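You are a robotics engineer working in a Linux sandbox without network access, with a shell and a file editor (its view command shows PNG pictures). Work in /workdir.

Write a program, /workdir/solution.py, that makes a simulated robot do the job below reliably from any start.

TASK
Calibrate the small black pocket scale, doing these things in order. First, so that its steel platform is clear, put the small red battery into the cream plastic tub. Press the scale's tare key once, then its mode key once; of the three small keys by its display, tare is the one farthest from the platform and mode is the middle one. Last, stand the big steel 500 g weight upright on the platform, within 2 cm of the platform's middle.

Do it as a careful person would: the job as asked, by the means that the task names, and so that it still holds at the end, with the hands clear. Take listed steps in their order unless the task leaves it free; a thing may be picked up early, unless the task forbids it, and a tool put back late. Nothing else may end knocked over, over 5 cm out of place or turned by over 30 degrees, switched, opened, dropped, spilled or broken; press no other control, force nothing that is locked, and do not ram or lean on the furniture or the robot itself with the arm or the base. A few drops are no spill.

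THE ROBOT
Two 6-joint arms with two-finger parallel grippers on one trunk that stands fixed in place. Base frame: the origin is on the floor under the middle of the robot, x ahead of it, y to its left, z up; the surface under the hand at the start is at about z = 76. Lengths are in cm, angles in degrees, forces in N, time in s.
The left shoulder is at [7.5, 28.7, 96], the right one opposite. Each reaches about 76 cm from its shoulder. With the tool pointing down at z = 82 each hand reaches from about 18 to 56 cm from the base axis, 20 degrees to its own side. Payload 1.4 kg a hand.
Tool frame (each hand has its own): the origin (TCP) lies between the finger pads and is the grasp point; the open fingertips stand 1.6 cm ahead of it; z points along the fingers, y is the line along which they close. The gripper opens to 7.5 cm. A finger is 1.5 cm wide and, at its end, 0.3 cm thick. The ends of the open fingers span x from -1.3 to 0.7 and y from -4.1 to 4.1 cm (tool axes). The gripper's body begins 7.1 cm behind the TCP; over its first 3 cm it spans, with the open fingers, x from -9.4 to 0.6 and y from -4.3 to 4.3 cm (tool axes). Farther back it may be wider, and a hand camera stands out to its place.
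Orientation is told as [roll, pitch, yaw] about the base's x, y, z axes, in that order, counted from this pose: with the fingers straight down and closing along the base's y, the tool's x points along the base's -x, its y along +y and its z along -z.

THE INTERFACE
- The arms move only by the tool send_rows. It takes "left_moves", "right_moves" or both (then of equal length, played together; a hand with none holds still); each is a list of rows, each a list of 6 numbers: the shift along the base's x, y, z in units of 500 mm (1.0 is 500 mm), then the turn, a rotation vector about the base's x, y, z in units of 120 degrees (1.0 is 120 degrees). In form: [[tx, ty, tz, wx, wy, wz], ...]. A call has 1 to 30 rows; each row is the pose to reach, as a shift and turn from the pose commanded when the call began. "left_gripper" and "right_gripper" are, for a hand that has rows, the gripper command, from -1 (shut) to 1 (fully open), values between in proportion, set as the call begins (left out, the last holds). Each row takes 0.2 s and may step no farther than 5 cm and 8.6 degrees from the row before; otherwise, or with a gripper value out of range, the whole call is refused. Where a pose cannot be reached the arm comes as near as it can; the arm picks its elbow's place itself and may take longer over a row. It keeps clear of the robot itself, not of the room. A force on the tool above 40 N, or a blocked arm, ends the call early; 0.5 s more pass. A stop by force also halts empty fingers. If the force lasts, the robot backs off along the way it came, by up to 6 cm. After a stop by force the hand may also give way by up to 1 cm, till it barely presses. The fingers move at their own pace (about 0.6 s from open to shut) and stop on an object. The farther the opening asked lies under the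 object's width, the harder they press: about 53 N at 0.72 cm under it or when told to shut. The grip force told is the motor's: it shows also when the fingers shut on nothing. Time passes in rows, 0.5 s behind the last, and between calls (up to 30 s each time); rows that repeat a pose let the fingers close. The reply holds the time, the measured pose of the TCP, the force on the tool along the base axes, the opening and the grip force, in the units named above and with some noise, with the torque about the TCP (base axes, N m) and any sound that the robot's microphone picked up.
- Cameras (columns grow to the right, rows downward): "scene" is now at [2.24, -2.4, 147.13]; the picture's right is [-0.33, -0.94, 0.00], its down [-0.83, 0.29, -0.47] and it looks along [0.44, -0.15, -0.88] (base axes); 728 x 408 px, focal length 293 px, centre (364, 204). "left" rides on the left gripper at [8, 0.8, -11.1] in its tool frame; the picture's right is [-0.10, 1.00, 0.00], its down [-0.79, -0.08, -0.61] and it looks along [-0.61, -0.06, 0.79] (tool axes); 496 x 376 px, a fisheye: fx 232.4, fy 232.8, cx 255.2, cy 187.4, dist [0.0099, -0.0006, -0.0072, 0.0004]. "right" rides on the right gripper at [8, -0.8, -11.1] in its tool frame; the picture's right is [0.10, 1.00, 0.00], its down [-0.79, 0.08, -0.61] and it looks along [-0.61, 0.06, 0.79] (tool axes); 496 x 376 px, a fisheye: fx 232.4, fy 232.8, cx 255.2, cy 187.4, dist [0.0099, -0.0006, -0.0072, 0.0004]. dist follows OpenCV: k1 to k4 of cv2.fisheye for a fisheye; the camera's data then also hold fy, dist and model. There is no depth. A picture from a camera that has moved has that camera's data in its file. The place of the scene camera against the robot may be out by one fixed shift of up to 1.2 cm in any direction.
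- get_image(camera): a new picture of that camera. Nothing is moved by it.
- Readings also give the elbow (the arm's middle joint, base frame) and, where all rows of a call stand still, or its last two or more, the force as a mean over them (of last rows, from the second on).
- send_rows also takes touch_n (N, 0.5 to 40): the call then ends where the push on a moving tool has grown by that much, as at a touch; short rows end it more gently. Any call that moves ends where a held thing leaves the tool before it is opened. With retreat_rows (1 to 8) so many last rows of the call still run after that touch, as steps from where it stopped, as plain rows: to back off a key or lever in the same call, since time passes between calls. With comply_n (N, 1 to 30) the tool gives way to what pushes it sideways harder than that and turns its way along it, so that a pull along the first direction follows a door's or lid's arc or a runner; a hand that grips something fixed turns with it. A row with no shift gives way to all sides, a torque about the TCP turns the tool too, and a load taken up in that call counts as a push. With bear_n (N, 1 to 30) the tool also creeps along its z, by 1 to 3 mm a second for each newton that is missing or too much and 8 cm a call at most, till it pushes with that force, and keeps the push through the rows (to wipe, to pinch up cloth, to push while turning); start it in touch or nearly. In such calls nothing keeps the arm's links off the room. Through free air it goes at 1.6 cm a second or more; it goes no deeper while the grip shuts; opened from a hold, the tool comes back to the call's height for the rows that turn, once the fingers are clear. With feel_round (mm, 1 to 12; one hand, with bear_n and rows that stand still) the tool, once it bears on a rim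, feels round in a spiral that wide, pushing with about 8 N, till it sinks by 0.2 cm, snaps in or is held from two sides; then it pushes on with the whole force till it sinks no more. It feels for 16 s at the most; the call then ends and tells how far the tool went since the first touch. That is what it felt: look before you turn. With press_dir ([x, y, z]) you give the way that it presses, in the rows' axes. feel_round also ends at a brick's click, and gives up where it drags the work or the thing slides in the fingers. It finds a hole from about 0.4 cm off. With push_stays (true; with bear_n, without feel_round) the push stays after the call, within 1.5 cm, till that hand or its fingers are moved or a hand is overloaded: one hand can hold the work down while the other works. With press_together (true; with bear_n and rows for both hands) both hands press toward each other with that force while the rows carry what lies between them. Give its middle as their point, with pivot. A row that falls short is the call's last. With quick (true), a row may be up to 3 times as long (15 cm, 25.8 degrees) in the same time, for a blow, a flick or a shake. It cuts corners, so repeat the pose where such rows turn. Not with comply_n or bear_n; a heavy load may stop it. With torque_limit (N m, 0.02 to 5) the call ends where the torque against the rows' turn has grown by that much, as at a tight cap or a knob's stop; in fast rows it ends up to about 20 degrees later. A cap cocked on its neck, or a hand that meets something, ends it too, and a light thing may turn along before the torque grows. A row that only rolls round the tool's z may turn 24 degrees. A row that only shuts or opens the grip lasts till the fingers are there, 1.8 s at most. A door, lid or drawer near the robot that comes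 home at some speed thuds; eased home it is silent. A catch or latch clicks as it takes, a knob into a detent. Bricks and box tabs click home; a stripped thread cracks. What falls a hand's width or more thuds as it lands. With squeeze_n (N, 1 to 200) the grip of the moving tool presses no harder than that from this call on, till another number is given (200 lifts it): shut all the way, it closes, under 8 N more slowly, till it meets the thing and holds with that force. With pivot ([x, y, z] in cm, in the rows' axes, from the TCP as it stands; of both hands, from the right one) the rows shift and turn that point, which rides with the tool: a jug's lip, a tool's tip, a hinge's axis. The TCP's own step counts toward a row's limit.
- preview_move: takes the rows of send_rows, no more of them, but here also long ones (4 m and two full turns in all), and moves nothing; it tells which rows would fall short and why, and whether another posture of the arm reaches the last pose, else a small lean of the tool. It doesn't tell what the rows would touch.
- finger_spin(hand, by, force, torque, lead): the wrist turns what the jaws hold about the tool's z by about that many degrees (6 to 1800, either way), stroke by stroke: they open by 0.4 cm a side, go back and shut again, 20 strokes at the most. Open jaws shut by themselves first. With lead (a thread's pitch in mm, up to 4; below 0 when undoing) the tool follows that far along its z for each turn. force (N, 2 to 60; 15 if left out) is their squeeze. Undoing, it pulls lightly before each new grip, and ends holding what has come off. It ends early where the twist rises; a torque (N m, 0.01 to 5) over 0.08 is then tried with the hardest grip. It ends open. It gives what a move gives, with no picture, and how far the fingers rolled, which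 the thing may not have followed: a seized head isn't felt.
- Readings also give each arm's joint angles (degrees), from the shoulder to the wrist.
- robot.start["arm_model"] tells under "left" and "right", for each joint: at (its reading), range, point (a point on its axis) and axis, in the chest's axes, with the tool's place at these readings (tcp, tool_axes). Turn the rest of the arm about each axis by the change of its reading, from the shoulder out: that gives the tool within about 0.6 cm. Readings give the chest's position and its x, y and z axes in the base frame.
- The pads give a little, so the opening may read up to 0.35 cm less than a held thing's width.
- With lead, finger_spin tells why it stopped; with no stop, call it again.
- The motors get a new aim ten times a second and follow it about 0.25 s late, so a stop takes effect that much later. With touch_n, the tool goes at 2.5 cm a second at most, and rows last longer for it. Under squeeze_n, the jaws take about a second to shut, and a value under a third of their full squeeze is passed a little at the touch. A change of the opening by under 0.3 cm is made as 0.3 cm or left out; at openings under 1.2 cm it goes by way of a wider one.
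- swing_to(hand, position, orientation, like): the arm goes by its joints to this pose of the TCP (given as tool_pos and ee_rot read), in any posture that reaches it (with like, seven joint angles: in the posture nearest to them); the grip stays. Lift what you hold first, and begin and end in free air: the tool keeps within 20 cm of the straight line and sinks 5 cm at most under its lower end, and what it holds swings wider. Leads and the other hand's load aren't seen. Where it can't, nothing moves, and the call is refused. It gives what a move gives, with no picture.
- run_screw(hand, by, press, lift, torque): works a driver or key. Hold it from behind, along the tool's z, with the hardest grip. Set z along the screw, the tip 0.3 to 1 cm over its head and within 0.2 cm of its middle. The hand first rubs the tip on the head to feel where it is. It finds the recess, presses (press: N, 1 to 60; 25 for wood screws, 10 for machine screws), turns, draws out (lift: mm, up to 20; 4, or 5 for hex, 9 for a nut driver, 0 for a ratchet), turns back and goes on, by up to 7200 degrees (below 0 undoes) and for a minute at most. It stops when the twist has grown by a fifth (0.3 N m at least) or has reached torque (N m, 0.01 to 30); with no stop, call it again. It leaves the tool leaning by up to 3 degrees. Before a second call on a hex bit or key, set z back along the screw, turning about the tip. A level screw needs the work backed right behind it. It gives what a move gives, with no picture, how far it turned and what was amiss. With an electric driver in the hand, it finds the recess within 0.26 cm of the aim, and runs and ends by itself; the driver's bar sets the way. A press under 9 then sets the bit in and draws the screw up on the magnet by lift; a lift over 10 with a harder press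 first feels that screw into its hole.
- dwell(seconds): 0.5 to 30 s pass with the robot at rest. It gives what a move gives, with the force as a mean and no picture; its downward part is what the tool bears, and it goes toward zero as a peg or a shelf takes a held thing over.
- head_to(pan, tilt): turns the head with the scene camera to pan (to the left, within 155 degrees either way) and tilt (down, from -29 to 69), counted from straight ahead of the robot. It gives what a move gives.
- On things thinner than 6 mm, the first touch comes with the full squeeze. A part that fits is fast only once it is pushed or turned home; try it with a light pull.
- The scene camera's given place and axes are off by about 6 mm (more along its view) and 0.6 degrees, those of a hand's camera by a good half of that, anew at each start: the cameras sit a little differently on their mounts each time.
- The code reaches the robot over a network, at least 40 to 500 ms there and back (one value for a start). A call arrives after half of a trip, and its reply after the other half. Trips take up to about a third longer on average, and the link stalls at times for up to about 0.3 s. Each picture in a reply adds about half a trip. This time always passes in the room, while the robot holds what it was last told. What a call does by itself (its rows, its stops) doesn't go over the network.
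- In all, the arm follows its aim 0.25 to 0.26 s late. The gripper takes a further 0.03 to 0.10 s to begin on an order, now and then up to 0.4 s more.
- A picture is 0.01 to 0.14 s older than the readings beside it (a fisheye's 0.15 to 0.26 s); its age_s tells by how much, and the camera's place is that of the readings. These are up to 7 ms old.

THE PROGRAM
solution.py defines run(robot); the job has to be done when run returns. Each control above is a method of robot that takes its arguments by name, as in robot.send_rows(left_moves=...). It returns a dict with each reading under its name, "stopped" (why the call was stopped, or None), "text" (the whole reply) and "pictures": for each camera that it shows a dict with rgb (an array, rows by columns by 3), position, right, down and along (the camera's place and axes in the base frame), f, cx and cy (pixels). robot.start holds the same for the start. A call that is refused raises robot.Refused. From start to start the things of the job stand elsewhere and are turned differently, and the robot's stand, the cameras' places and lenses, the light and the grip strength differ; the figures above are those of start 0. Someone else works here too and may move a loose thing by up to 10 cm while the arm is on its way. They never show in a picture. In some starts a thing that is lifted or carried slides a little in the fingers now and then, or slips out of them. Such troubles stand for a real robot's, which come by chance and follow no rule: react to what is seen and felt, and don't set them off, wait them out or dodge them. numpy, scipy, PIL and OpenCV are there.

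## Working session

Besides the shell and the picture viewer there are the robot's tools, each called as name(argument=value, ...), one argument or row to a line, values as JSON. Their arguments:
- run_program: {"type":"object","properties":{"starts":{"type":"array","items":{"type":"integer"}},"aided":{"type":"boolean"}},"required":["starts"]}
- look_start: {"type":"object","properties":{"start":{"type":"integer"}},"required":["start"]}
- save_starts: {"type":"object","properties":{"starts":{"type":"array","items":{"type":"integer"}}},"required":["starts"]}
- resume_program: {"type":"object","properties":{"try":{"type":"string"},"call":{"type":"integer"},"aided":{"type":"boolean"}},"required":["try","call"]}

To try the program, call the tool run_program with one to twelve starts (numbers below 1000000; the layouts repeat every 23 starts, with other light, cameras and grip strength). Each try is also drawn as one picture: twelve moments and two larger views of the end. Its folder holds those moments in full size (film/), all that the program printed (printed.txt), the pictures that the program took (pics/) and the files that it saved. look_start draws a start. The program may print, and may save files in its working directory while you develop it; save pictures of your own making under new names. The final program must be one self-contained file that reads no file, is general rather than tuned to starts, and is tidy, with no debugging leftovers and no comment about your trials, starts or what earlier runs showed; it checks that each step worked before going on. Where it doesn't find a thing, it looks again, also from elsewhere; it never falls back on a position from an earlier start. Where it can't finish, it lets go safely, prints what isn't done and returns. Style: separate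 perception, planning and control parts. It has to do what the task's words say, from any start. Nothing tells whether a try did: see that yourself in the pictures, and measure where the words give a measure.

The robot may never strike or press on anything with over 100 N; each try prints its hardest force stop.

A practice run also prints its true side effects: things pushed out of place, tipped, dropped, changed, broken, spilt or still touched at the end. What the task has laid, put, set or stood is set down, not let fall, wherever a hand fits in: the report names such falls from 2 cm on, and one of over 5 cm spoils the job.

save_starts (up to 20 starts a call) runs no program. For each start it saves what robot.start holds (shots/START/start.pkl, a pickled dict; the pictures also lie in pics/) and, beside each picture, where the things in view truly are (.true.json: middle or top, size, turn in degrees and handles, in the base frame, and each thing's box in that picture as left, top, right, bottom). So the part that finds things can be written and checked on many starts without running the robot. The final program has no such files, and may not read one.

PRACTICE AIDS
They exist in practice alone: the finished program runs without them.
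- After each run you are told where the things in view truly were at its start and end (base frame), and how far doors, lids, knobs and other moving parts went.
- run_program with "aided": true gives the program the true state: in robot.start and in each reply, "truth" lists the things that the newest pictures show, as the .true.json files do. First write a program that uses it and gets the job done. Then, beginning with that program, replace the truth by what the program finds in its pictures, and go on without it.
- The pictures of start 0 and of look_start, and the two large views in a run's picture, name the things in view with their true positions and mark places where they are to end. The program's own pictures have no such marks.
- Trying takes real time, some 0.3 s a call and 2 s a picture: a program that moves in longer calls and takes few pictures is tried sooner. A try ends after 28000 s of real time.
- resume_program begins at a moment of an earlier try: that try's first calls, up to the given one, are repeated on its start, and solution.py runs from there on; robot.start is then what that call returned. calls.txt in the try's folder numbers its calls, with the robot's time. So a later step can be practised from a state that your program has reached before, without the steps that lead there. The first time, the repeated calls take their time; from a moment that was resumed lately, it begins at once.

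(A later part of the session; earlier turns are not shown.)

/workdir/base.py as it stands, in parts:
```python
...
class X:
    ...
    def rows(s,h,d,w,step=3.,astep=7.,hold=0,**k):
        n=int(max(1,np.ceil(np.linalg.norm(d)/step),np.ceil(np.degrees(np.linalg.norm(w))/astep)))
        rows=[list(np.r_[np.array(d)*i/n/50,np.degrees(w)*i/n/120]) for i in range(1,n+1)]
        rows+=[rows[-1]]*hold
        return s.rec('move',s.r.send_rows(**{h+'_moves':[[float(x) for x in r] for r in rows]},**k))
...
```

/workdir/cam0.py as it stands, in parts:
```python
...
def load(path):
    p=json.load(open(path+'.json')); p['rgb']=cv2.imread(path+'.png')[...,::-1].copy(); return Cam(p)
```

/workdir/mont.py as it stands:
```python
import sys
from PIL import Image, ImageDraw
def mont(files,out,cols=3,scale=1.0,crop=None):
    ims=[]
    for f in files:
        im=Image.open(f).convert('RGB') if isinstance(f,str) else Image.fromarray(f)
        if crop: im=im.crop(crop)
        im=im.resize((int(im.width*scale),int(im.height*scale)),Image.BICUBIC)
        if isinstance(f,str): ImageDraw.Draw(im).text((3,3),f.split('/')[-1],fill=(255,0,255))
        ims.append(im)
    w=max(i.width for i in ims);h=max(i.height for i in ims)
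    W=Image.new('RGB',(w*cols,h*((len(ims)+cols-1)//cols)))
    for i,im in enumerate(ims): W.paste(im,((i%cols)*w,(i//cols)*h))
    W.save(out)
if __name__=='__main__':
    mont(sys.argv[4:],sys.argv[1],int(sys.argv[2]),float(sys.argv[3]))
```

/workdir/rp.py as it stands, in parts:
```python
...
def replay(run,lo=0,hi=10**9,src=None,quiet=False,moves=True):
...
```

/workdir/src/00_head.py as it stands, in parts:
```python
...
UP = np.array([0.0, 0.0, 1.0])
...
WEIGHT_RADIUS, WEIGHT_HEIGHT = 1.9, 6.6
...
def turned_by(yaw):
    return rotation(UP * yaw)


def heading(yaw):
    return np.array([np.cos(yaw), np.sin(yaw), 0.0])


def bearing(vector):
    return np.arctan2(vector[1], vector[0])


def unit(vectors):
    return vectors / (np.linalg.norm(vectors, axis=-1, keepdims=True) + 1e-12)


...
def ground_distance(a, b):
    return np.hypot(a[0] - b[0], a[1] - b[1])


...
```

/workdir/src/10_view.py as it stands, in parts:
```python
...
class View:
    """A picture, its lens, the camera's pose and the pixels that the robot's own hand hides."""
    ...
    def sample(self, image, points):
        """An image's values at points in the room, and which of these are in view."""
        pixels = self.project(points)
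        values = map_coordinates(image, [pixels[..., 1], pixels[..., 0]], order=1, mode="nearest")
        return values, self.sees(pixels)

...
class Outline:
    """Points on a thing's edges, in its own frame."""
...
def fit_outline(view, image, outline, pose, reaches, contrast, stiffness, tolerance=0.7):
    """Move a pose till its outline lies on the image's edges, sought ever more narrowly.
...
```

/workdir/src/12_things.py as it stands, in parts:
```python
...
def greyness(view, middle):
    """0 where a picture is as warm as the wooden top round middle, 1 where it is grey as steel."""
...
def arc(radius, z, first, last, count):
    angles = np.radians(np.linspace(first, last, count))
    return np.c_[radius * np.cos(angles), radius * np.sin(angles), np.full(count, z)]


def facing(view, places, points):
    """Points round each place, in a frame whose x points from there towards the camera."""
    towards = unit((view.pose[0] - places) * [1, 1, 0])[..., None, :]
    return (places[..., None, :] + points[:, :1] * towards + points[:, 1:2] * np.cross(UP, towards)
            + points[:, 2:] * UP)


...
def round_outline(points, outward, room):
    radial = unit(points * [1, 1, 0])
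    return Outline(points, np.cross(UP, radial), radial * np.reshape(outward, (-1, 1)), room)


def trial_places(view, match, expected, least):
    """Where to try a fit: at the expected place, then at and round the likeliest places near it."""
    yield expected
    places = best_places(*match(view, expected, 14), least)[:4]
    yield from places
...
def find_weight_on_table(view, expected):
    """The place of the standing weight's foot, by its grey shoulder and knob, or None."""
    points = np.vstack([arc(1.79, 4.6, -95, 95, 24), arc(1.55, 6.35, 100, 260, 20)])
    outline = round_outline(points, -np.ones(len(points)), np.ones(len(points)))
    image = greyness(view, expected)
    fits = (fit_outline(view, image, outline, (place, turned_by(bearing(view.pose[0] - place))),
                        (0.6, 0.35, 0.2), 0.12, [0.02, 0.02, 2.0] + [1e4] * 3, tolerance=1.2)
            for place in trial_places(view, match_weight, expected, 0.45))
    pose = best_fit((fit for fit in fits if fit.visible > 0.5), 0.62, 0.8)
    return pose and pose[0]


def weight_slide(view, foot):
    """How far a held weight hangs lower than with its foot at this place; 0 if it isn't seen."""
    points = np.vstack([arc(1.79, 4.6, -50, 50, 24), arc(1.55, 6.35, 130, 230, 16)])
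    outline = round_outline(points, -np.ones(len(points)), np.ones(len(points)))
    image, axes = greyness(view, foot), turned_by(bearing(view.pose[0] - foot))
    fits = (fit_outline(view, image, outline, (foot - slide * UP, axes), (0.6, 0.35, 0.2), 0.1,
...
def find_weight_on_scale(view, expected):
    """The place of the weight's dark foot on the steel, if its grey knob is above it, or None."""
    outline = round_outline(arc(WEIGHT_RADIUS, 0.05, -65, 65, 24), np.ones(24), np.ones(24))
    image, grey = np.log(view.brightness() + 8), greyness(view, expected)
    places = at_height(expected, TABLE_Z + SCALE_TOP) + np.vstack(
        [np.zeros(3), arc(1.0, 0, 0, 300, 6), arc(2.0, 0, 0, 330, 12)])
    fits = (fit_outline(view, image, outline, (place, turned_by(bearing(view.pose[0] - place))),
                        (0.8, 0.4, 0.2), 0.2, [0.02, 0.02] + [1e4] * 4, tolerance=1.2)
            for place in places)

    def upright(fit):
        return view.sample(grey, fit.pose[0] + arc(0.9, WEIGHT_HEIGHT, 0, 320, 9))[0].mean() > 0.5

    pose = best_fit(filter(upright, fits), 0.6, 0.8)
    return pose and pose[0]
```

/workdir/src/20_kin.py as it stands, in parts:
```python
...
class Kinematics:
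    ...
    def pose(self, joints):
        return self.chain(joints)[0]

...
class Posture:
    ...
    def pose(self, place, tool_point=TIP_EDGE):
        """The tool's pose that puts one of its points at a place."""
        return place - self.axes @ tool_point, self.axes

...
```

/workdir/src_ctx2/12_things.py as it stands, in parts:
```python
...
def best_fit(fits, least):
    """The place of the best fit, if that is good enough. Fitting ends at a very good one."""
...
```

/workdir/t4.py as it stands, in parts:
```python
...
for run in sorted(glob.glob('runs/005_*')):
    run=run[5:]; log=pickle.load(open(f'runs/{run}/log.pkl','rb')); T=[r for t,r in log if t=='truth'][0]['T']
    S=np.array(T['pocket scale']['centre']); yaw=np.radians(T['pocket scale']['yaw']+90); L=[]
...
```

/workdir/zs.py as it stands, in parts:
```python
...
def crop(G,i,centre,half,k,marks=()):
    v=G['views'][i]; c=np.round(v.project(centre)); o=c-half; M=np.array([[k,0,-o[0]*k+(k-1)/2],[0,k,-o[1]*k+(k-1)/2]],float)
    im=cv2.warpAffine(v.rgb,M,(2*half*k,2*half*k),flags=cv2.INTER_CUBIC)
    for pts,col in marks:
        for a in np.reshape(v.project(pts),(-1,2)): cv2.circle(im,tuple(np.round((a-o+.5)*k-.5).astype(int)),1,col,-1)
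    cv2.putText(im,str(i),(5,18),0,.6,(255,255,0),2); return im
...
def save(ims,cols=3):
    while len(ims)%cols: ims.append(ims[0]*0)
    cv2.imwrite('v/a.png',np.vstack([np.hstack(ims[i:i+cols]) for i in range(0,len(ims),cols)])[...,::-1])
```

```bash
cd /workdir; cat rec.py rp.py zs.py nw.py t20.py; ls runs shots
```

```text
# ---- development recorder
import pickle as _pk
class _Rec:
    def __init__(s,r): s._r=r; s.start=r.start; s.Refused=r.Refused; s.log=[('start',{},r.start)]
    def __getattr__(s,n):
        f=getattr(s._r,n)
        def g(**k):
            r=f(**k); s.log.append((n,k,r)); return r
        return g
    def note(s,tag,**k): s.log.append(('note',tag,k))
_run=run
def run(robot):
    r=_Rec(robot)
    try: _run(r)
    finally: _pk.dump(r.log,open('log.pkl','wb'))
"""offline replay: python rp.py RUN [from_call [to_call]]"""
import glob,pickle,sys,numpy as np,cv2
np.set_printoptions(precision=2,suppress=True,linewidth=220)
class Done(BaseException): pass
class Replay:
    class Refused(Exception): pass
    def __init__(s,log): s.log=[l for l in log if l[0]!='note']; s.start=log[0][2]; s.i=0; s.truth={t['name']:t for t in s.start.get('truth',[]) if t['name']!='battery' or t['centre'][2]>78}
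    def __getattr__(s,n):
        def g(**k):
            s.i+=1
            if s.i>=len(s.log) or s.log[s.i][0]!=n: raise Done(f'{s.i} {n}')
            r=s.log[s.i][2]
            for t in r.get('truth',[]):
                if t['name']!='battery' or 'battery' not in s.truth or t['size']==s.truth['battery']['size']: s.truth[t['name']]=t
            if s.on: s.on(n,k,r)
            return r
        return g
def replay(run,lo=0,hi=10**9,src=None,quiet=False,moves=True):
    d=sorted(glob.glob(f'/workdir/runs/{run}*'))[0]; log=pickle.load(open(d+'/log.pkl','rb'))
    code=open(src or d+'/solution.py').read().split('# ---- development recorder')[0]
    import types; M=types.ModuleType('sol'); sys.modules['sol']=M; G=M.__dict__; exec(code,G); R=Replay(log); G['views']={}; G['R']=R; G['found']={}
    def P(*a):
        if lo<=R.i<=hi and not quiet: print(R.i,*a)
    def on(n,k,r):
        if n=='send_rows' and (r['stopped'] or r.get('heard')): P('  !!',r['stopped'],r.get('heard'))
    R.on=on; G['print']=lambda *a: quiet or print(R.i,'>>',*a)
    H=G['Hand']; cur={}
    def wrap(o,n,post):
        f=o[n] if isinstance(o,dict) else getattr(o,n)
        def g(*a,**k):
            r=f(*a,**k); post(r,*a,**k); return r
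        o.__setitem__(n,g) if isinstance(o,dict) else setattr(o,n,g)
    tip=lambda h:G['placed'](h.pose,G['TIP_EDGE'])
    def looked(v,h): G['views'][R.i]=v; v.tool=h.pose; v.opening=h.opening; cur['h']=h
    wrap(H,'look',looked)
    if moves:
        wrap(H,'move',lambda r,h,t,*a,**k:P(h.side[0],'move',tip(h),'err',h.pose[0]-t[0]))
        wrap(H,'nudge',lambda r,h,p,s,**k:P('  nudge',s,*k,r or ''))
        wrap(H,'bear',lambda r,h,p,f:P('  bear',f,tip(h)))
        hasattr(H,'tap') and wrap(H,'tap',lambda r,h,p,*a:P('  tap',*a))
        wrap(H,'grip',lambda r,h,o,*a,**k:P('  grip',o,h.opening))
    last={}
    def fo(r,*a,**k): last.setdefault('f',[]).append(r)
    wrap(G,'fit_outline',fo)
    def q():
        f=last.pop('f',[]); b=max(f,key=lambda x:x.score*(x.visible>.3),default=None)
        return '(n%d s%.2f v%.2f)'%(len(f),b.score,b.visible) if b else ''
    wrap(H,'look',lambda *a:last.pop('f',0))
    def rel(p): return None if p is None else p-tip(cur['h'])
    def fs(r,v,*a,**k):
        G['found'][R.i,'scale']=r
        if r is None: return P('   scale None',q())
        P('   scale',q(),r[0],'tilt %.1f'%np.degrees(np.arccos(min(1,r[1][2,2]))),'edge-tare',G['within'](r,G['placed'](cur['h'].pose,G['KEY_EDGE']))-G['KEYS']['tare'])
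    wrap(G,'find_scale',fs)
    for n in ('tub','weight','weight_on_table','weight_on_scale'):
        def ft(r,v,*a,n=n,**k): G['found'][R.i,n]=r; P('   '+n,q(),r,'rel',rel(r))
        if 'find_'+n in G: wrap(G,'find_'+n,ft)
    if 'weight_slide' in G: wrap(G,'weight_slide',lambda r,*a:P('   slide %.2f'%r,q()))
    def fb(r,v,*a,**k):
        G['found'][R.i,'battery']=r
        P('   battery',*((r.red_middle,round(np.degrees(G['bearing'](r.axis))),round(r.cap_ahead,1)) if r else (None,)))
    wrap(G,'find_battery',fb)
    try: G['run'](R)
    except Done as e: print('replay ended',e)
    return G
def sheet(G,idx,name='v/a.png',cols=3,k=1.0,mask=False):
    ims=[]
    for i in idx:
        v=G['views'][i]; im=v.rgb.copy()
        if mask: im[v.hidden]=im[v.hidden]//2+np.array([100,0,0],np.uint8)
        im=cv2.resize(im,None,fx=k,fy=k,interpolation=cv2.INTER_AREA); cv2.putText(im,str(i),(5,18),0,.6,(255,255,0),2); ims.append(im)
    while len(ims)%cols: ims.append(ims[0]*0)
    cv2.imwrite(name,np.vstack([np.hstack(ims[i:i+cols]) for i in range(0,len(ims),cols)])[...,::-1])
if __name__=='__main__':
    a=sys.argv; G=replay(a[1],*[int(x) for x in a[2:4]]); print('views',list(G['views']))
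from rp import *
def crop(G,i,centre,half,k,marks=()):
    v=G['views'][i]; c=np.round(v.project(centre)); o=c-half; M=np.array([[k,0,-o[0]*k+(k-1)/2],[0,k,-o[1]*k+(k-1)/2]],float)
    im=cv2.warpAffine(v.rgb,M,(2*half*k,2*half*k),flags=cv2.INTER_CUBIC)
    for pts,col in marks:
        for a in np.reshape(v.project(pts),(-1,2)): cv2.circle(im,tuple(np.round((a-o+.5)*k-.5).astype(int)),1,col,-1)
    cv2.putText(im,str(i),(5,18),0,.6,(255,255,0),2); return im
def scaleview(G,i,half=70,k=4,at='mid'):
    v=G['views'][i]; p=G['find_scale'](v,(G['found'][i,'scale'][0]*[1,1,0]+[0,0,76],G['turned_by'](G['bearing'](G['found'][i,'scale'][1][:,0]))),.3)
    pl=G['placed']; f=np.vstack([x[:15] for x in G['finger_points'](v.opening)])
    return crop(G,i,pl(p,[0,0,2]) if at=='mid' else pl(v.tool,G['TIP_EDGE']),half,k,[(pl(p,G['SCALE_OUTLINE'].points),(255,0,0)),(pl(v.tool,f),(0,255,0))])
def save(ims,cols=3):
    while len(ims)%cols: ims.append(ims[0]*0)
    cv2.imwrite('v/a.png',np.vstack([np.hstack(ims[i:i+cols]) for i in range(0,len(ims),cols)])[...,::-1])
from zs import *
import types
M=types.ModuleType('new'); sys.modules['new']=M; G2=M.__dict__; exec(''.join(open(f).read() for f in sorted(glob.glob('/workdir/src/*.py'))),G2)
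globals().update({k:v for k,v in G2.items() if k[0]!='_' and k not in('run',)})
exec(open('dev.py').read())
import json
for st in range(23):
    S=pickle.load(open(f'shots/{st}/start.pkl','rb'))
    T={}
    for f in sorted(glob.glob(f'shots/{st}/pics/*.true.json')):
        j=json.load(open(f)); j=j if isinstance(j,list) else j.get('things',j)
        for t in j: T[t['name']]=t
    try:
        sc=T['pocket scale']; scale=(np.array(sc['centre'][:2]+[76.]),turned_by(np.radians(sc['yaw']+90)))
        tub=np.array(T['spent battery tub']['centre'][:2]+[76.]); w=np.array(T['calibration weight']['centre'][:2]+[76.])
        b=Battery(np.array(T['battery']['centre']),heading(np.radians(T['battery']['yaw'])),0,True)
    except KeyError as e: print(st,'missing',e); continue
    ot,ow=Obstacle((tub,np.eye(3)),3.6,6),Obstacle((w,np.eye(3)),1.9,6.6)
    t=time.time(); out=[]
    f=lambda p:'%4d/%2d/%d=%.1f'%(np.degrees(wrapped(p.yaw)),round(np.degrees(p.pitch)),round(np.degrees(p.roll)),p.cost)
    K={h:Kinematics(S,h) for h in ('left','right')}
    for name,fn in (('B',lambda k:(battery_posture(k,b,[ot,ow]),tub_posture(k,tub,[ow]))),('K',lambda k:(key_posture(k,scale,[ot,ow]),)),('W',lambda k:weight_postures(k,w,scale,[ot]))):
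        r=sorted(((sum(p.cost for p in ps),h,ps) for h in K for ps in [fn(K[h])]),key=lambda x:x[0])
        out.append(name+r[0][1][0]+' '.join(f(p) for p in r[0][2])+'(%.1f)'%r[1][0])
    print(st,*out,'%.1fs'%(time.time()-t))
runs:
003_start0
004_start0
005_start1
005_start12
005_start13
005_start15
005_start19
005_start2
005_start3
005_start4
005_start5
005_start6
005_start8
005_start9
006_start1
007_start1
007_start2
008_start1
008_start2
009_start6
010_start1
011_start1
012_start0
012_start2
012_start3
012_start4
012_start5
012_start6
013_start4
014_start4
014_start6
014_start7
014_start8
015_start8
016_start10
016_start12
016_start4
016_start9

shots:
0
1
10
11
12
13
14
15
16
17
18
19
2
20
21
22
23
24
25
26
27
28
29
3
30
31
32
33
34
35
36
37
38
39
4
5
6
7
8
9
```

```bash
cd /workdir; python rp.py 016_start4 150 2>&1 | grep -v nudge | cut -c1-150 | head -60
```

```text
145 >> Trouble: what the right hand held has slipped.
151 r move [ 33.45 -24.54  88.32] err [-0.24  0.06 -0.28]
152    scale (n2 s0.98 v0.84) [ 35.47 -26.27  76.29] tilt 1.6 edge-tare [ 2.28  1.98 10.09]
152    weight_on_scale (n19 s0.42 v1.00) None rel None
184   grip 7.5 7.5
185 r move [ 28.97 -34.85  88.33] err [ 0.14 -0.07  0.33]
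186    weight_on_table (n8 s0.57 v1.00) None rel None
186 >> Trouble: the weight is not where it was last seen.
188 r move [ 33.67 -24.52  88.38] err [ 0.05  0.07 -0.22]
189    scale (n1 s1.00 v0.86) [ 34.82 -25.68  75.97] tilt 0.5 edge-tare [ 2.86  2.13 10.38]
189    weight_on_scale (n19 s0.38 v1.00) None rel None
190 r move [ 17.54 -14.08  99.42] err [ 0.08 -0.07  0.08]
243 >> Trouble: the work is out of reach.
245 r move [ 33.79 -24.69  88.5 ] err [-0.14 -0.01 -0.1 ]
246    scale (n1 s0.99 v0.86) [ 35.2  -25.79  76.04] tilt 0.6 edge-tare [ 2.91  2.06 10.45]
246    weight_on_scale (n19 s0.42 v1.00) None rel None
297 >> Trouble: the work is out of reach.
299 r move [ 33.44 -24.77  88.77] err [-0.11  0.04  0.17]
300    scale (n1 s0.96 v0.86) [ 34.75 -25.79  76.03] tilt 0.5 edge-tare [ 3.01  1.89 10.7 ]
300    weight_on_scale (n19 s0.42 v1.00) None rel None
351 >> Trouble: the work is out of reach.
353 r move [ 33.49 -24.58  88.61] err [-0.06 -0.06  0.01]
354    scale (n1 s1.00 v0.86) [ 34.77 -25.44  75.96] tilt 0.3 edge-tare [ 3.03  1.96 10.63]
354    weight_on_scale (n19 s0.42 v1.00) None rel None
405 >> Trouble: the work is out of reach.
406 r move [ 25.47 -32.03  99.31] err [-0.   -0.03 -0.02]
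406 >> Not done: standing the weight on the platform.
views [7, 11, 13, 15, 16, 18, 23, 25, 27, 32, 40, 44, 46, 48, 49, 51, 53, 55, 64, 68, 70, 72, 73, 75, 77, 105, 133, 135, 137, 139, 144, 152, 186, 189,
```

```bash
cd /workdir; cat > t40.py <<'E'
from nw import *
G=replay('016_start4',quiet=True)
R=G['R']
tr=[t for t in R.log[186][2].get('truth',[]) if 'weight' in t['name']]; print(tr)
ims=[]
w0=G['found'][137,'weight_on_table']
ims.append(crop(G,133,w0+3*UP,60,3)); ims.append(crop(G,139,w0+3*UP,90,2))
w=np.array(tr[0]['centre'][:2]+[76.])
ims.append(crop(G,186,w+3*UP,60,3)); ims.append(crop(G,152,w+3*UP,90,2))
def gz(i):
    v=G['views'][i]; v2=copy(v); v2.rgb=np.repeat((greyness(v,w)*255).astype(np.uint8)[...,None],3,2); G['views'][-i]=v2
for i in (186,152): gz(i)
ims.append(crop(G,-186,w+3*UP,60,3)); ims.append(crop(G,-152,w+3*UP,90,2))
save(ims)
E
python t40.py
```

```text
[{'name': 'calibration weight', 'centre': [29.4, -34.4, 79.3], 'size': [3.8, 3.8, 6.6], 'yaw': 141.0, 'tilt': 0, 'foot_top_z': [76.0, 82.6]}, {'name': 'weight case lid', 'centre': [25.5, -79.2, 82.0], 'handles': [[22.3, -76.0, 82.4]], 'moves': 'turns', 'axis': [0.71, 0.71, 0.0], 'pivot': [28.0, -81.7, 78.6], 'now': -0.0, 'shut_open': [0.0, 92.0]}]
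```

View /workdir/v/a.png

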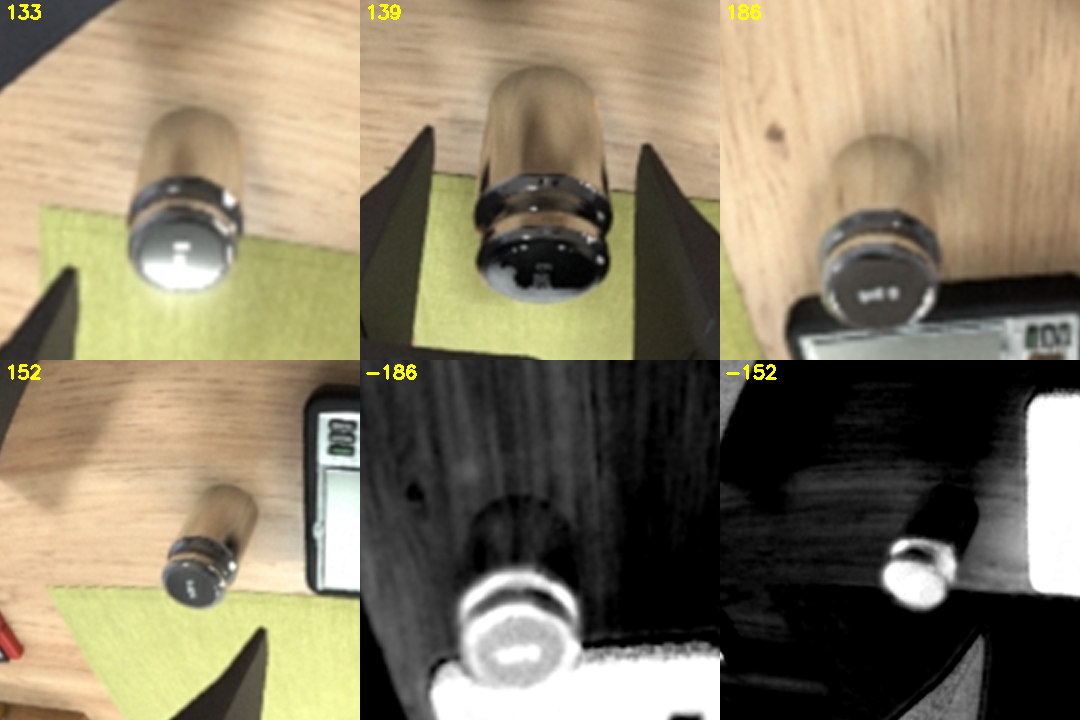

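```bash
cd /workdir; cat > t41.py <<'E'
from nw import *
import os
out=[]
for run in sorted(os.listdir('runs')):
    if run<'012' or not os.path.exists(f'runs/{run}/log.pkl'): continue
    try: G=replay(run,quiet=True)
    except Exception as e: print(run,'err',e); continue
    for i,v in G['views'].items():
        w=G['found'].get((i,'weight_on_table'))
        if w is None: w=G['found'].get((i,'weight'))
        tr=[t for t in G['R'].log[i][2].get('truth',[]) if t['name']=='calibration weight']
        sc=[t for t in G['R'].log[i][2].get('truth',[]) if t['name']=='pocket scale']
        out.append(dict(run=run,i=i,rgb=v.rgb,pose=v.pose,focal=v.focal,centre=v.centre,fisheye=v.fisheye,hidden=v.hidden,w=w,asked=(i,'weight_on_table') in G['found'] or (i,'weight') in G['found'],truth=tr[0] if tr else None,scale=sc[0] if sc else None,opening=v.opening))
pickle.dump(out,open('views.pkl','wb')); print(len(out),sum(o['w'] is not None for o in out))
E
python t41.py 2>&1 | tail -8
cat > vw.py <<'E'
from nw import *
def mk(o):
    v=View.__new__(View)
    for k in ('rgb','pose','focal','centre','fisheye','hidden'): setattr(v,k,o[k])
    return v
V=pickle.load(open('views.pkl','rb'))
E
cat > t42.py <<'E'
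from vw import *
for o in V:
    if o['w'] is None: continue
    v=mk(o); w=o['w']; g=greyness(v,w); row=[]
    zs=np.arange(5.4,7.0,.05)
    for a in (0,25,50,70):
        pr=np.array([v.sample(g,facing(v,w,arc(1.6,z,-a,a,2)))[0].mean() for z in zs]); d=pr[3:]-pr[:-3]
        row.append('%.2f(%.2f)'%(zs[d.argmax()]+.075,pr[d.argmax():].max()-pr[:d.argmax()+2].min()))
    e=v.pose[0]-w-6*UP
    print(o['run'],o['i'],'elev %.0f d %.0f'%(np.degrees(np.arcsin(unit(e)[2])),np.linalg.norm(e)),*row)
E
python t42.py | awk 'NR%2==1' | head -40
```

```text
replay ended 188 send_rows
698 62
012_start0 125 elev 44 d 22 6.17(0.89) 6.07(0.80) 6.02(0.74) 5.82(0.42)
012_start0 129 elev 49 d 18 6.12(0.92) 6.07(0.94) 6.02(0.72) 5.77(0.43)
012_start0 133 elev 20 d 13 6.12(1.00) 6.07(0.81) 5.82(0.50) 5.87(0.52)
012_start2 101 elev 48 d 21 6.17(0.67) 6.22(0.64) 6.07(0.56) 5.92(0.23)
012_start2 105 elev 42 d 16 6.02(0.88) 6.12(0.79) 6.12(0.62) 5.97(0.46)
012_start3 110 elev 53 d 20 6.37(0.88) 6.32(0.68) 6.17(0.63) 5.87(0.33)
012_start3 114 elev 49 d 18 6.32(0.73) 6.27(0.71) 6.12(0.61) 5.87(0.30)
012_start3 118 elev 20 d 13 6.07(1.00) 6.12(1.00) 5.92(0.88) 6.12(0.80)
012_start5 108 elev 50 d 21 6.27(0.74) 6.27(0.71) 6.37(0.60) 6.07(0.38)
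012_start5 112 elev 41 d 17 6.27(0.95) 6.22(0.90) 6.32(0.79) 5.97(0.74)
012_start5 116 elev 21 d 14 6.17(1.00) 6.07(0.83) 6.07(0.58) 5.72(0.41)
014_start4 141 elev 50 d 22 6.02(0.82) 6.02(0.65) 5.72(0.52) 5.72(0.21)
014_start4 145 elev 51 d 16 6.02(0.88) 5.97(0.72) 5.77(0.68) 5.77(0.31)
014_start4 149 elev 32 d 12 6.07(0.94) 6.07(0.93) 5.97(0.84) 5.77(0.38)
014_start6 185 elev 44 d 23 6.12(0.91) 6.17(0.76) 5.97(0.61) 6.02(0.41)
014_start6 189 elev 42 d 16 6.12(0.68) 6.07(0.68) 5.97(0.59) 5.87(0.45)
014_start7 122 elev 50 d 20 6.27(0.80) 6.27(0.63) 6.02(0.50) 5.82(0.26)
014_start7 127 elev 51 d 18 6.27(0.79) 6.22(0.69) 6.12(0.75) 5.87(0.43)
014_start7 131 elev 22 d 12 6.22(1.00) 6.12(0.98) 5.92(0.79) 6.17(0.76)
014_start8 83 elev 44 d 23 6.12(0.81) 6.07(0.75) 5.97(0.72) 5.87(0.32)
014_start8 87 elev 43 d 16 6.17(0.92) 6.07(0.98) 6.07(0.78) 5.82(0.58)
016_start10 77 elev 44 d 22 6.12(0.92) 6.12(0.82) 6.17(0.60) 6.07(0.44)
016_start10 83 elev 48 d 18 6.17(0.94) 6.17(0.77) 6.12(0.68) 6.12(0.32)
016_start10 87 elev 20 d 13 6.12(1.00) 6.07(1.00) 6.07(0.80) 6.12(0.95)
016_start10 105 elev 52 d 19 6.22(0.90) 6.22(0.71) 6.07(0.62) 6.12(0.28)
016_start10 109 elev 41 d 16 6.07(1.00) 6.17(0.96) 6.12(0.82) 5.92(0.67)
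016_start4 105 elev 50 d 22 6.07(0.83) 6.02(0.64) 5.82(0.52) 5.77(0.15)
016_start4 135 elev 57 d 19 5.97(0.65) 5.97(0.52) 5.77(0.50) 5.77(0.21)
016_start4 139 elev 32 d 12 6.02(1.00) 6.02(0.96) 5.92(0.89) 5.72(0.34)
016_start9 69 elev 46 d 22 6.22(0.70) 6.22(0.70) 6.07(0.54) 5.92(0.30)
016_start9 73 elev 41 d 16 6.17(0.98) 6.17(0.91) 6.02(0.87) 5.82(0.66)
```

```bash
cd /workdir; cp -r src src_ctx4; python - <<'E'
import re
def sub(f,a,b,n=1):
    s=open(f).read(); assert s.count(a)==n,(f,a,s.count(a)); open(f,'w').write(s.replace(a,b))
f='src/12_things.py'
sub(f,'''    points = np.vstack([arc(1.79, 4.6, -95, 95, 24), arc(1.55, 6.35, 100, 260, 20)])
    outline = round_outline(points, -np.ones(len(points)), np.ones(len(points)))
    image = greyness(view, expected)
    fits = (fit_outline(view, image, outline, (place, turned_by(bearing(view.pose[0] - place))),
                        (0.6, 0.35, 0.2), 0.12, [0.02, 0.02, 2.0] + [1e4] * 3, tolerance=1.2)
            for place in trial_places(view, match_weight, expected, 0.45))
    pose = best_fit((fit for fit in fits if fit.visible > 0.5), 0.62, 0.8)
''','''    image = greyness(view, expected)

    def fit_at(place):
        """Against a grey background the knob's far edge is lost, and its near edge serves."""
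        behind = view.sample(image, facing(view, place, arc(2.2, 6.3, 120, 240, 9)))[0].mean()
        knob = arc(1.6, 6.12, -45, 45, 16) if behind > 0.4 else arc(1.55, 6.35, 100, 260, 20)
        points = np.vstack([arc(1.79, 4.6, -95, 95, 24), knob])
        return fit_outline(view, image, round_outline(points, -1, 1.0), towards_camera(view, place),
                           (0.6, 0.35, 0.2), 0.12, [0.02, 0.02, 2.0] + [1e4] * 3, tolerance=1.2)

    fits = map(fit_at, trial_places(view, match_weight, expected, 0.35))
    pose = best_fit((fit for fit in fits if fit.visible > 0.5), 0.62, 0.8)
''')
sub(f,'''    return Outline(points, np.cross(UP, radial), radial * np.reshape(outward, (-1, 1)), room)
''','''    return Outline(points, np.cross(UP, radial), radial * np.reshape(outward, (-1, 1)),
                   room * np.ones(len(points)))


def towards_camera(view, place):
    return place, turned_by(bearing(view.pose[0] - place))
''')
sub(f,'''    outline = round_outline(points, -np.ones(len(points)), np.ones(len(points)))
    image, axes = greyness(view, foot), turned_by(bearing(view.pose[0] - foot))
    fits = (fit_outline(view, image, outline, (foot - slide * UP, axes), (0.6, 0.35, 0.2), 0.1,
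                        [2.0, 2.0, 0.02] + [1e4] * 3, tolerance=1.5)''','''    image, outline = greyness(view, foot), round_outline(points, -1, 1.0)
    fits = (fit_outline(view, image, outline, towards_camera(view, foot - slide * UP),
                        (0.6, 0.35, 0.2), 0.1, [2.0, 2.0, 0.02] + [1e4] * 3, tolerance=1.5)''')
sub(f,'round_outline(arc(WEIGHT_RADIUS, 0.05, -65, 65, 24), np.ones(24), np.ones(24))','round_outline(arc(WEIGHT_RADIUS, 0.05, -65, 65, 24), 1, 1.0)')
sub(f,'(place, turned_by(bearing(view.pose[0] - place))),\n                        (0.8,','towards_camera(view, place),\n                        (0.8,')
E
cat > t43.py <<'E'
from vw import *
import time
rng=np.random.default_rng(0); last={}
G2['_bf']=G2['best_fit']
def bf(fits,least,ample):
    l=[]
    def it():
        for f in fits: l.append(f); yield f
    r=G2['_bf'](it(),least,ample); last['s']=max([f.score for f in l],default=0); last['n']=len(l); return r
G2['best_fit']=bf
pos=[];neg=[]
for o in V:
    v=mk(o)
    if o['asked']:
        w=o['w'] if o['w'] is not None else np.array(o['truth']['centre'][:2]+[76.])
        for d in (1.0,5.0):
            r=find_weight_on_table(v,w+d*heading(rng.uniform(0,7)))
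            e=None if r is None else round(ground_distance(r,w),2); pos.append(last['s'])
            if e is None or e>0.3: print(o['run'],o['i'],d,e,last)
    elif o['scale'] and rng.random()<.12:
        p=np.array(o['scale']['centre'][:2]+[76.])+rng.uniform(5,8)*heading(rng.uniform(0,7))
        r=find_weight_on_table(v,p)
        if r is not None and o['truth'] and ground_distance(r,o['truth']['centre'])<2.5: continue
        neg.append(last['s'])
        if r is not None: print('FP',o['run'],o['i'],r,last,o['truth'] and o['truth']['centre'])
print(np.percentile(pos,[0,5,20,50]),len(neg),np.percentile(neg,[50,90,100]))
E
time python t43.py
```

```text
FP 012_start0 46 [ 31.83 -16.96  76.15] {'s': np.float64(0.7954545454545454), 'n': 22} [28.6, -17.4, 79.3]
FP 012_start0 103 [ 32.11 -17.22  75.68] {'s': np.float64(0.9318181818181818), 'n': 2} [28.6, -17.4, 79.3]
012_start2 107 5.0 0.77 {'s': np.float64(0.675), 'n': 14}
012_start3 112 5.0 0.35 {'s': np.float64(0.85), 'n': 2}
012_start3 118 1.0 None {'s': np.float64(0.3409090909090909), 'n': 15}
012_start3 118 5.0 None {'s': 0, 'n': 0}
FP 012_start4 59 [ 26.87 -20.67  76.04] {'s': np.float64(0.6206896551724138), 'n': 7} [24.0, -44.0, 79.3]
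FP 012_start4 73 [ 26.7  -45.45  75.81] {'s': np.float64(0.725), 'n': 7} [24.0, -44.0, 79.3]
FP 014_start7 29 [34.59  4.74 75.8 ] {'s': np.float64(0.75), 'n': 7} [45.2, -18.2, 79.3]
FP 014_start7 67 [ 45.33 -21.07  75.86] {'s': np.float64(0.7), 'n': 14} [45.2, -18.2, 79.3]
014_start7 131 1.0 None {'s': 0.0, 'n': 7}
014_start7 131 5.0 None {'s': np.float64(0.2727272727272727), 'n': 15}
FP 014_start8 65 [ 43.76 -13.45  75.86] {'s': np.float64(0.9545454545454546), 'n': 1} [41.3, -12.8, 79.3]
016_start4 186 1.0 2.02 {'s': np.float64(0.925), 'n': 3}
016_start4 186 5.0 2.02 {'s': np.float64(0.95), 'n': 3}
[0.   0.71 0.84 0.93] 44 [0.44 0.72 0.95]
real	0m51.943s
user	0m50.412s
sys	0m1.528s
```

```bash
cd /workdir; cat > t44.py <<'E'
exec(open('t43.py').read().split('pos=[]')[0])
ims=[]
for o in V:
    v=mk(o); k=(o['run'],o['i'])
    if o['asked'] and o['w'] is not None:
        r=find_weight_on_table(v,o['w']+0.35*heading(rng.uniform(0,7)))
        e=None if r is None else round(ground_distance(r,o['w']),2)
        if e is None or e>0.15 or last['s']<.75: print(k,e,last)
    P={('012_start4',59):[26.87,-20.67,76.04],('014_start7',29):[34.59,4.74,75.8],('012_start3',118):o['w']}
    if k in P:
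        p=np.array(P[k]); ims.append(crop({'views':{o['i']:v}},o['i'],p+4*UP,90,2,[(facing(v,p,np.vstack([arc(1.79,4.6,-95,95,24),arc(1.6,6.12,-45,45,16),arc(1.55,6.35,100,260,20)])),(255,0,0))]))
save(ims)
E
python t44.py
```

```text
('012_start2', 107) 0.79 {'s': np.float64(0.7), 'n': 15}
('012_start5', 106) 0.21 {'s': np.float64(0.8181818181818182), 'n': 1}
('012_start5', 112) 0.17 {'s': np.float64(0.8), 'n': 1}
('012_start5', 116) 0.16 {'s': np.float64(0.7916666666666666), 'n': 22}
```

View /workdir/v/a.png

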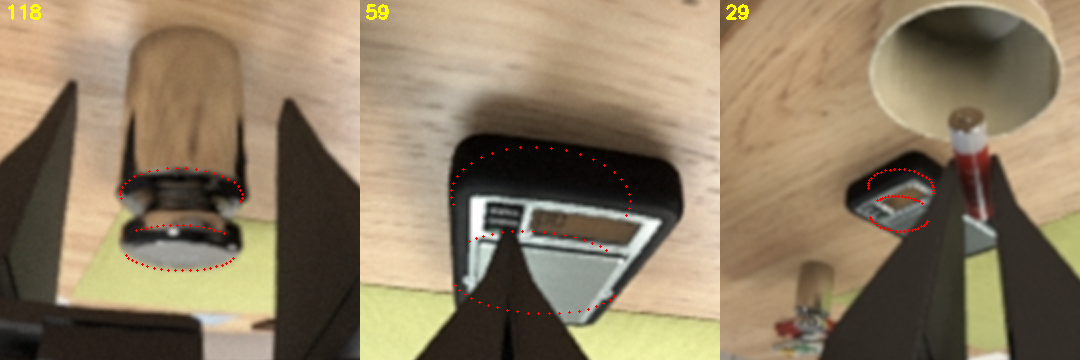

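```bash
cd /workdir; cat > ed.py <<'E'
def sub(f,a,b,n=1):
    f='/workdir/src/'+{'h':'00_head','v':'10_view','s':'11_scale','t':'12_things','b':'13_battery','k':'20_kin','H':'30_hand','j':'40_job'}[f]+'.py'
    s=open(f).read(); assert s.count(a)==n,(f,a,s.count(a)); open(f,'w').write(s.replace(a,b))
def between(f,a,z,b):
    f='/workdir/src/'+{'h':'00_head','v':'10_view','s':'11_scale','t':'12_things','b':'13_battery','k':'20_kin','H':'30_hand','j':'40_job'}[f]+'.py'
    s=open(f).read(); assert s.count(a)==1,(a,s.count(a)); i=s.index(a); j=s.index(z,i); open(f,'w').write(s[:i]+b+s[j:])
E
python - <<'E'
from ed import *
between('t','def find_weight_on_table','def weight_slide','''def find_weight_on_table(view, expected):
    """The place of the standing weight's foot, by its grey shoulder and knob, or None.

    Against a grey background the knob's far edge is lost, and its near edge has to serve.
    """
    image, shoulder = greyness(view, expected), arc(1.79, 4.6, -95, 95, 24)
    for knob, least in ((arc(1.55, 6.35, 100, 260, 20), 0.62), (arc(1.6, 6.12, -45, 45, 16), 0.78)):
        outline = round_outline(np.vstack([shoulder, knob]), -1, 1.0)
        fits = (fit_outline(view, image, outline, towards_camera(view, place), (0.6, 0.35, 0.2),
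                            0.12, [0.02, 0.02, 2.0] + [1e4] * 3, tolerance=1.2)
                for place in trial_places(view, match_weight, expected, 0.35))
        if pose := best_fit((fit for fit in fits if fit.visible > 0.5), least, 0.8):
            return pose[0]
    return None


''')
E
python t44.py; python - <<'E'
import pickle,numpy as np
S=pickle.load(open('/workdir/shots/0/start.pkl','rb')); print(S['arm_model']['left']['range'])
E
```

```text
('012_start2', 105) 0.01 {'s': np.float64(0.6363636363636364), 'n': 15}
('012_start3', 110) 0.17 {'s': np.float64(0.8636363636363636), 'n': 1}
('012_start3', 114) 0.01 {'s': np.float64(0.6363636363636364), 'n': 8}
('012_start5', 106) 0.21 {'s': np.float64(0.8181818181818182), 'n': 1}
('012_start5', 112) 0.16 {'s': np.float64(0.7954545454545454), 'n': 8}
('012_start5', 116) 0.16 {'s': np.float64(0.7916666666666666), 'n': 20}
('014_start6', 189) 0.02 {'s': np.float64(0.7045454545454546), 'n': 15}
[[-148.0, 173.0], [-88.0, 118.0], [0.0, 0.0], [2.0, 175.0], [-88.0, 88.0], [2.0, 178.0], [-118.0, 118.0]]
```

```bash
cd /workdir; cat dev.py
```

```text
import glob,pickle,time,sys
exec(''.join(open(f).read() for f in sorted(glob.glob('/workdir/src/*.py'))))
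from mont import mont
np.set_printoptions(precision=2,suppress=True,linewidth=200)
class Fake:
    def __init__(s,st): s.start=st
    def get_image(s,camera): return s.img
def loadlog(run): return pickle.load(open(glob.glob(f'/workdir/runs/{run}')[0]+'/log.pkl','rb'))
def replay(run,sides=('left','right')):
    """yields (index, hand, view, reply) for hand pictures"""
    log=loadlog(run); fk=Fake(log[0][2]); H={h:Hand(fk,h) for h in ('left','right')}
    for i,(n,k,r) in enumerate(log):
        if n=='note': continue
        if 'time' in r:
            for h in H: H[h]._read(r)
        if n=='get_image' and k['camera'] in sides:
            fk.img=r; h=H[k['camera']]; yield i,h,h.look(),r
def zoom(v,centre,half,k,marks=()):
    o=np.asarray(centre)-half; M=np.array([[k,0,-o[0]*k],[0,k,-o[1]*k]],float)
    im=cv2.warpAffine(v.rgb,M,(2*half*k,2*half*k),flags=cv2.INTER_CUBIC)
    for pts,col in marks:
        for a in np.reshape(pts,(-1,2)): cv2.circle(im,tuple(np.round((a-o)*k).astype(int)),2,col,-1)
    return im
def truescale(log):
    T={t['name']:t for t in log[0][2]['truth']}; sc=T['pocket scale']
    return (np.array(sc['centre'][:2]+[76.]),turned_by(np.radians(sc['yaw']+90)))
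def surveys():
    for st in [1,2,3,4,5,6,8,9,12,13,15,19]:
        log=pickle.load(open(f'/workdir/runs/005_start{st}/log.pkl','rb'))
        T=[r for t,r in log if t=='truth'][0]['T']
        yield st,View([r for t,r in log if t=='survey'][0]['pictures']['scene']),T
def handviews(tags):
  for st in [1,2,3,4,5,6,8,9,12,13,15,19]:
    log=pickle.load(open(f'/workdir/runs/005_start{st}/log.pkl','rb'))
    fk=Fake(log[0][1]); H={h:Hand(fk,h) for h in ('left','right')}
    T=[r for t,r in log if t=='truth'][0]['T']; sc=T['pocket scale']
    exp=(np.array(sc['centre'][:2]+[76.]),turned_by(np.radians(sc['yaw']+90))); first={'left':1,'right':1}
    for tag,r in log[1:]:
        if 'time' in r: last=r
        for h in r.get('pictures',{}):
            if h=='scene': continue
            H[h]._read(last); fk.img=r; v=H[h].look(); p=None
            if tag=='bat' or (tag=='scale' and first[h]):
                first[h]=0; p=find_scale(v,exp)
                if p is not None: p=H[h].level(v,p)
            if tag in tags: yield st,tag,H[h],v,{**T,**{t['name']:t for t in r['truth'] if t['name']!='battery' or t['centre'][2]>78.3}},p,exp
```

```bash
cd /workdir; cat > t45.py <<'E'
from vw import *
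rng=np.random.default_rng(0); rows=[]
for o in V:
    if not(o['asked'] and o['w'] is not None): continue
    v=mk(o); w=o['w']; im=greyness(v,w); sh=arc(1.79,4.6,-95,95,24); r=[]
    for knob in (arc(1.55,6.35,100,260,20),arc(1.6,6.12,-45,45,16)):
        f=fit_outline(v,im,round_outline(np.vstack([sh,knob]),-1,1.),towards_camera(v,w+0.2*heading(rng.uniform(0,7))),(0.6,0.35,0.2),0.12,[0.02,0.02,2.0]+[1e4]*3,tolerance=1.2)
        r+=[f.score,ground_distance(f.pose[0],w)]
    rows.append(r)
    if r[0]<.78 or r[2]<.78: print(o['run'],o['i'],np.array(r))
print(np.percentile(rows,[0,10,50,100],axis=0))
E
python t45.py
```

```text
012_start0 127 [0.75 0.09 0.97 0.06]
012_start2 103 [0.7  0.06 1.   0.13]
012_start2 105 [0.64 0.06 1.   0.01]
012_start2 107 [0.79 0.15 0.65 0.76]
012_start3 114 [0.64 0.11 0.88 0.03]
012_start3 118 [0.88 0.05 0.75 0.01]
012_start5 110 [0.8  0.15 0.75 0.08]
012_start5 112 [0.77 0.06 0.75 0.09]
012_start5 114 [0.8  0.16 0.72 0.12]
012_start5 116 [0.79 0.13 0.7  0.18]
014_start6 189 [0.7  0.01 1.   0.09]
016_start9 75 [0.84 0.01 0.75 0.2 ]
[[0.64 0.   0.65 0.  ]
 [0.79 0.   0.76 0.02]
 [0.91 0.03 0.94 0.07]
 [1.   0.2  1.   0.76]]
```

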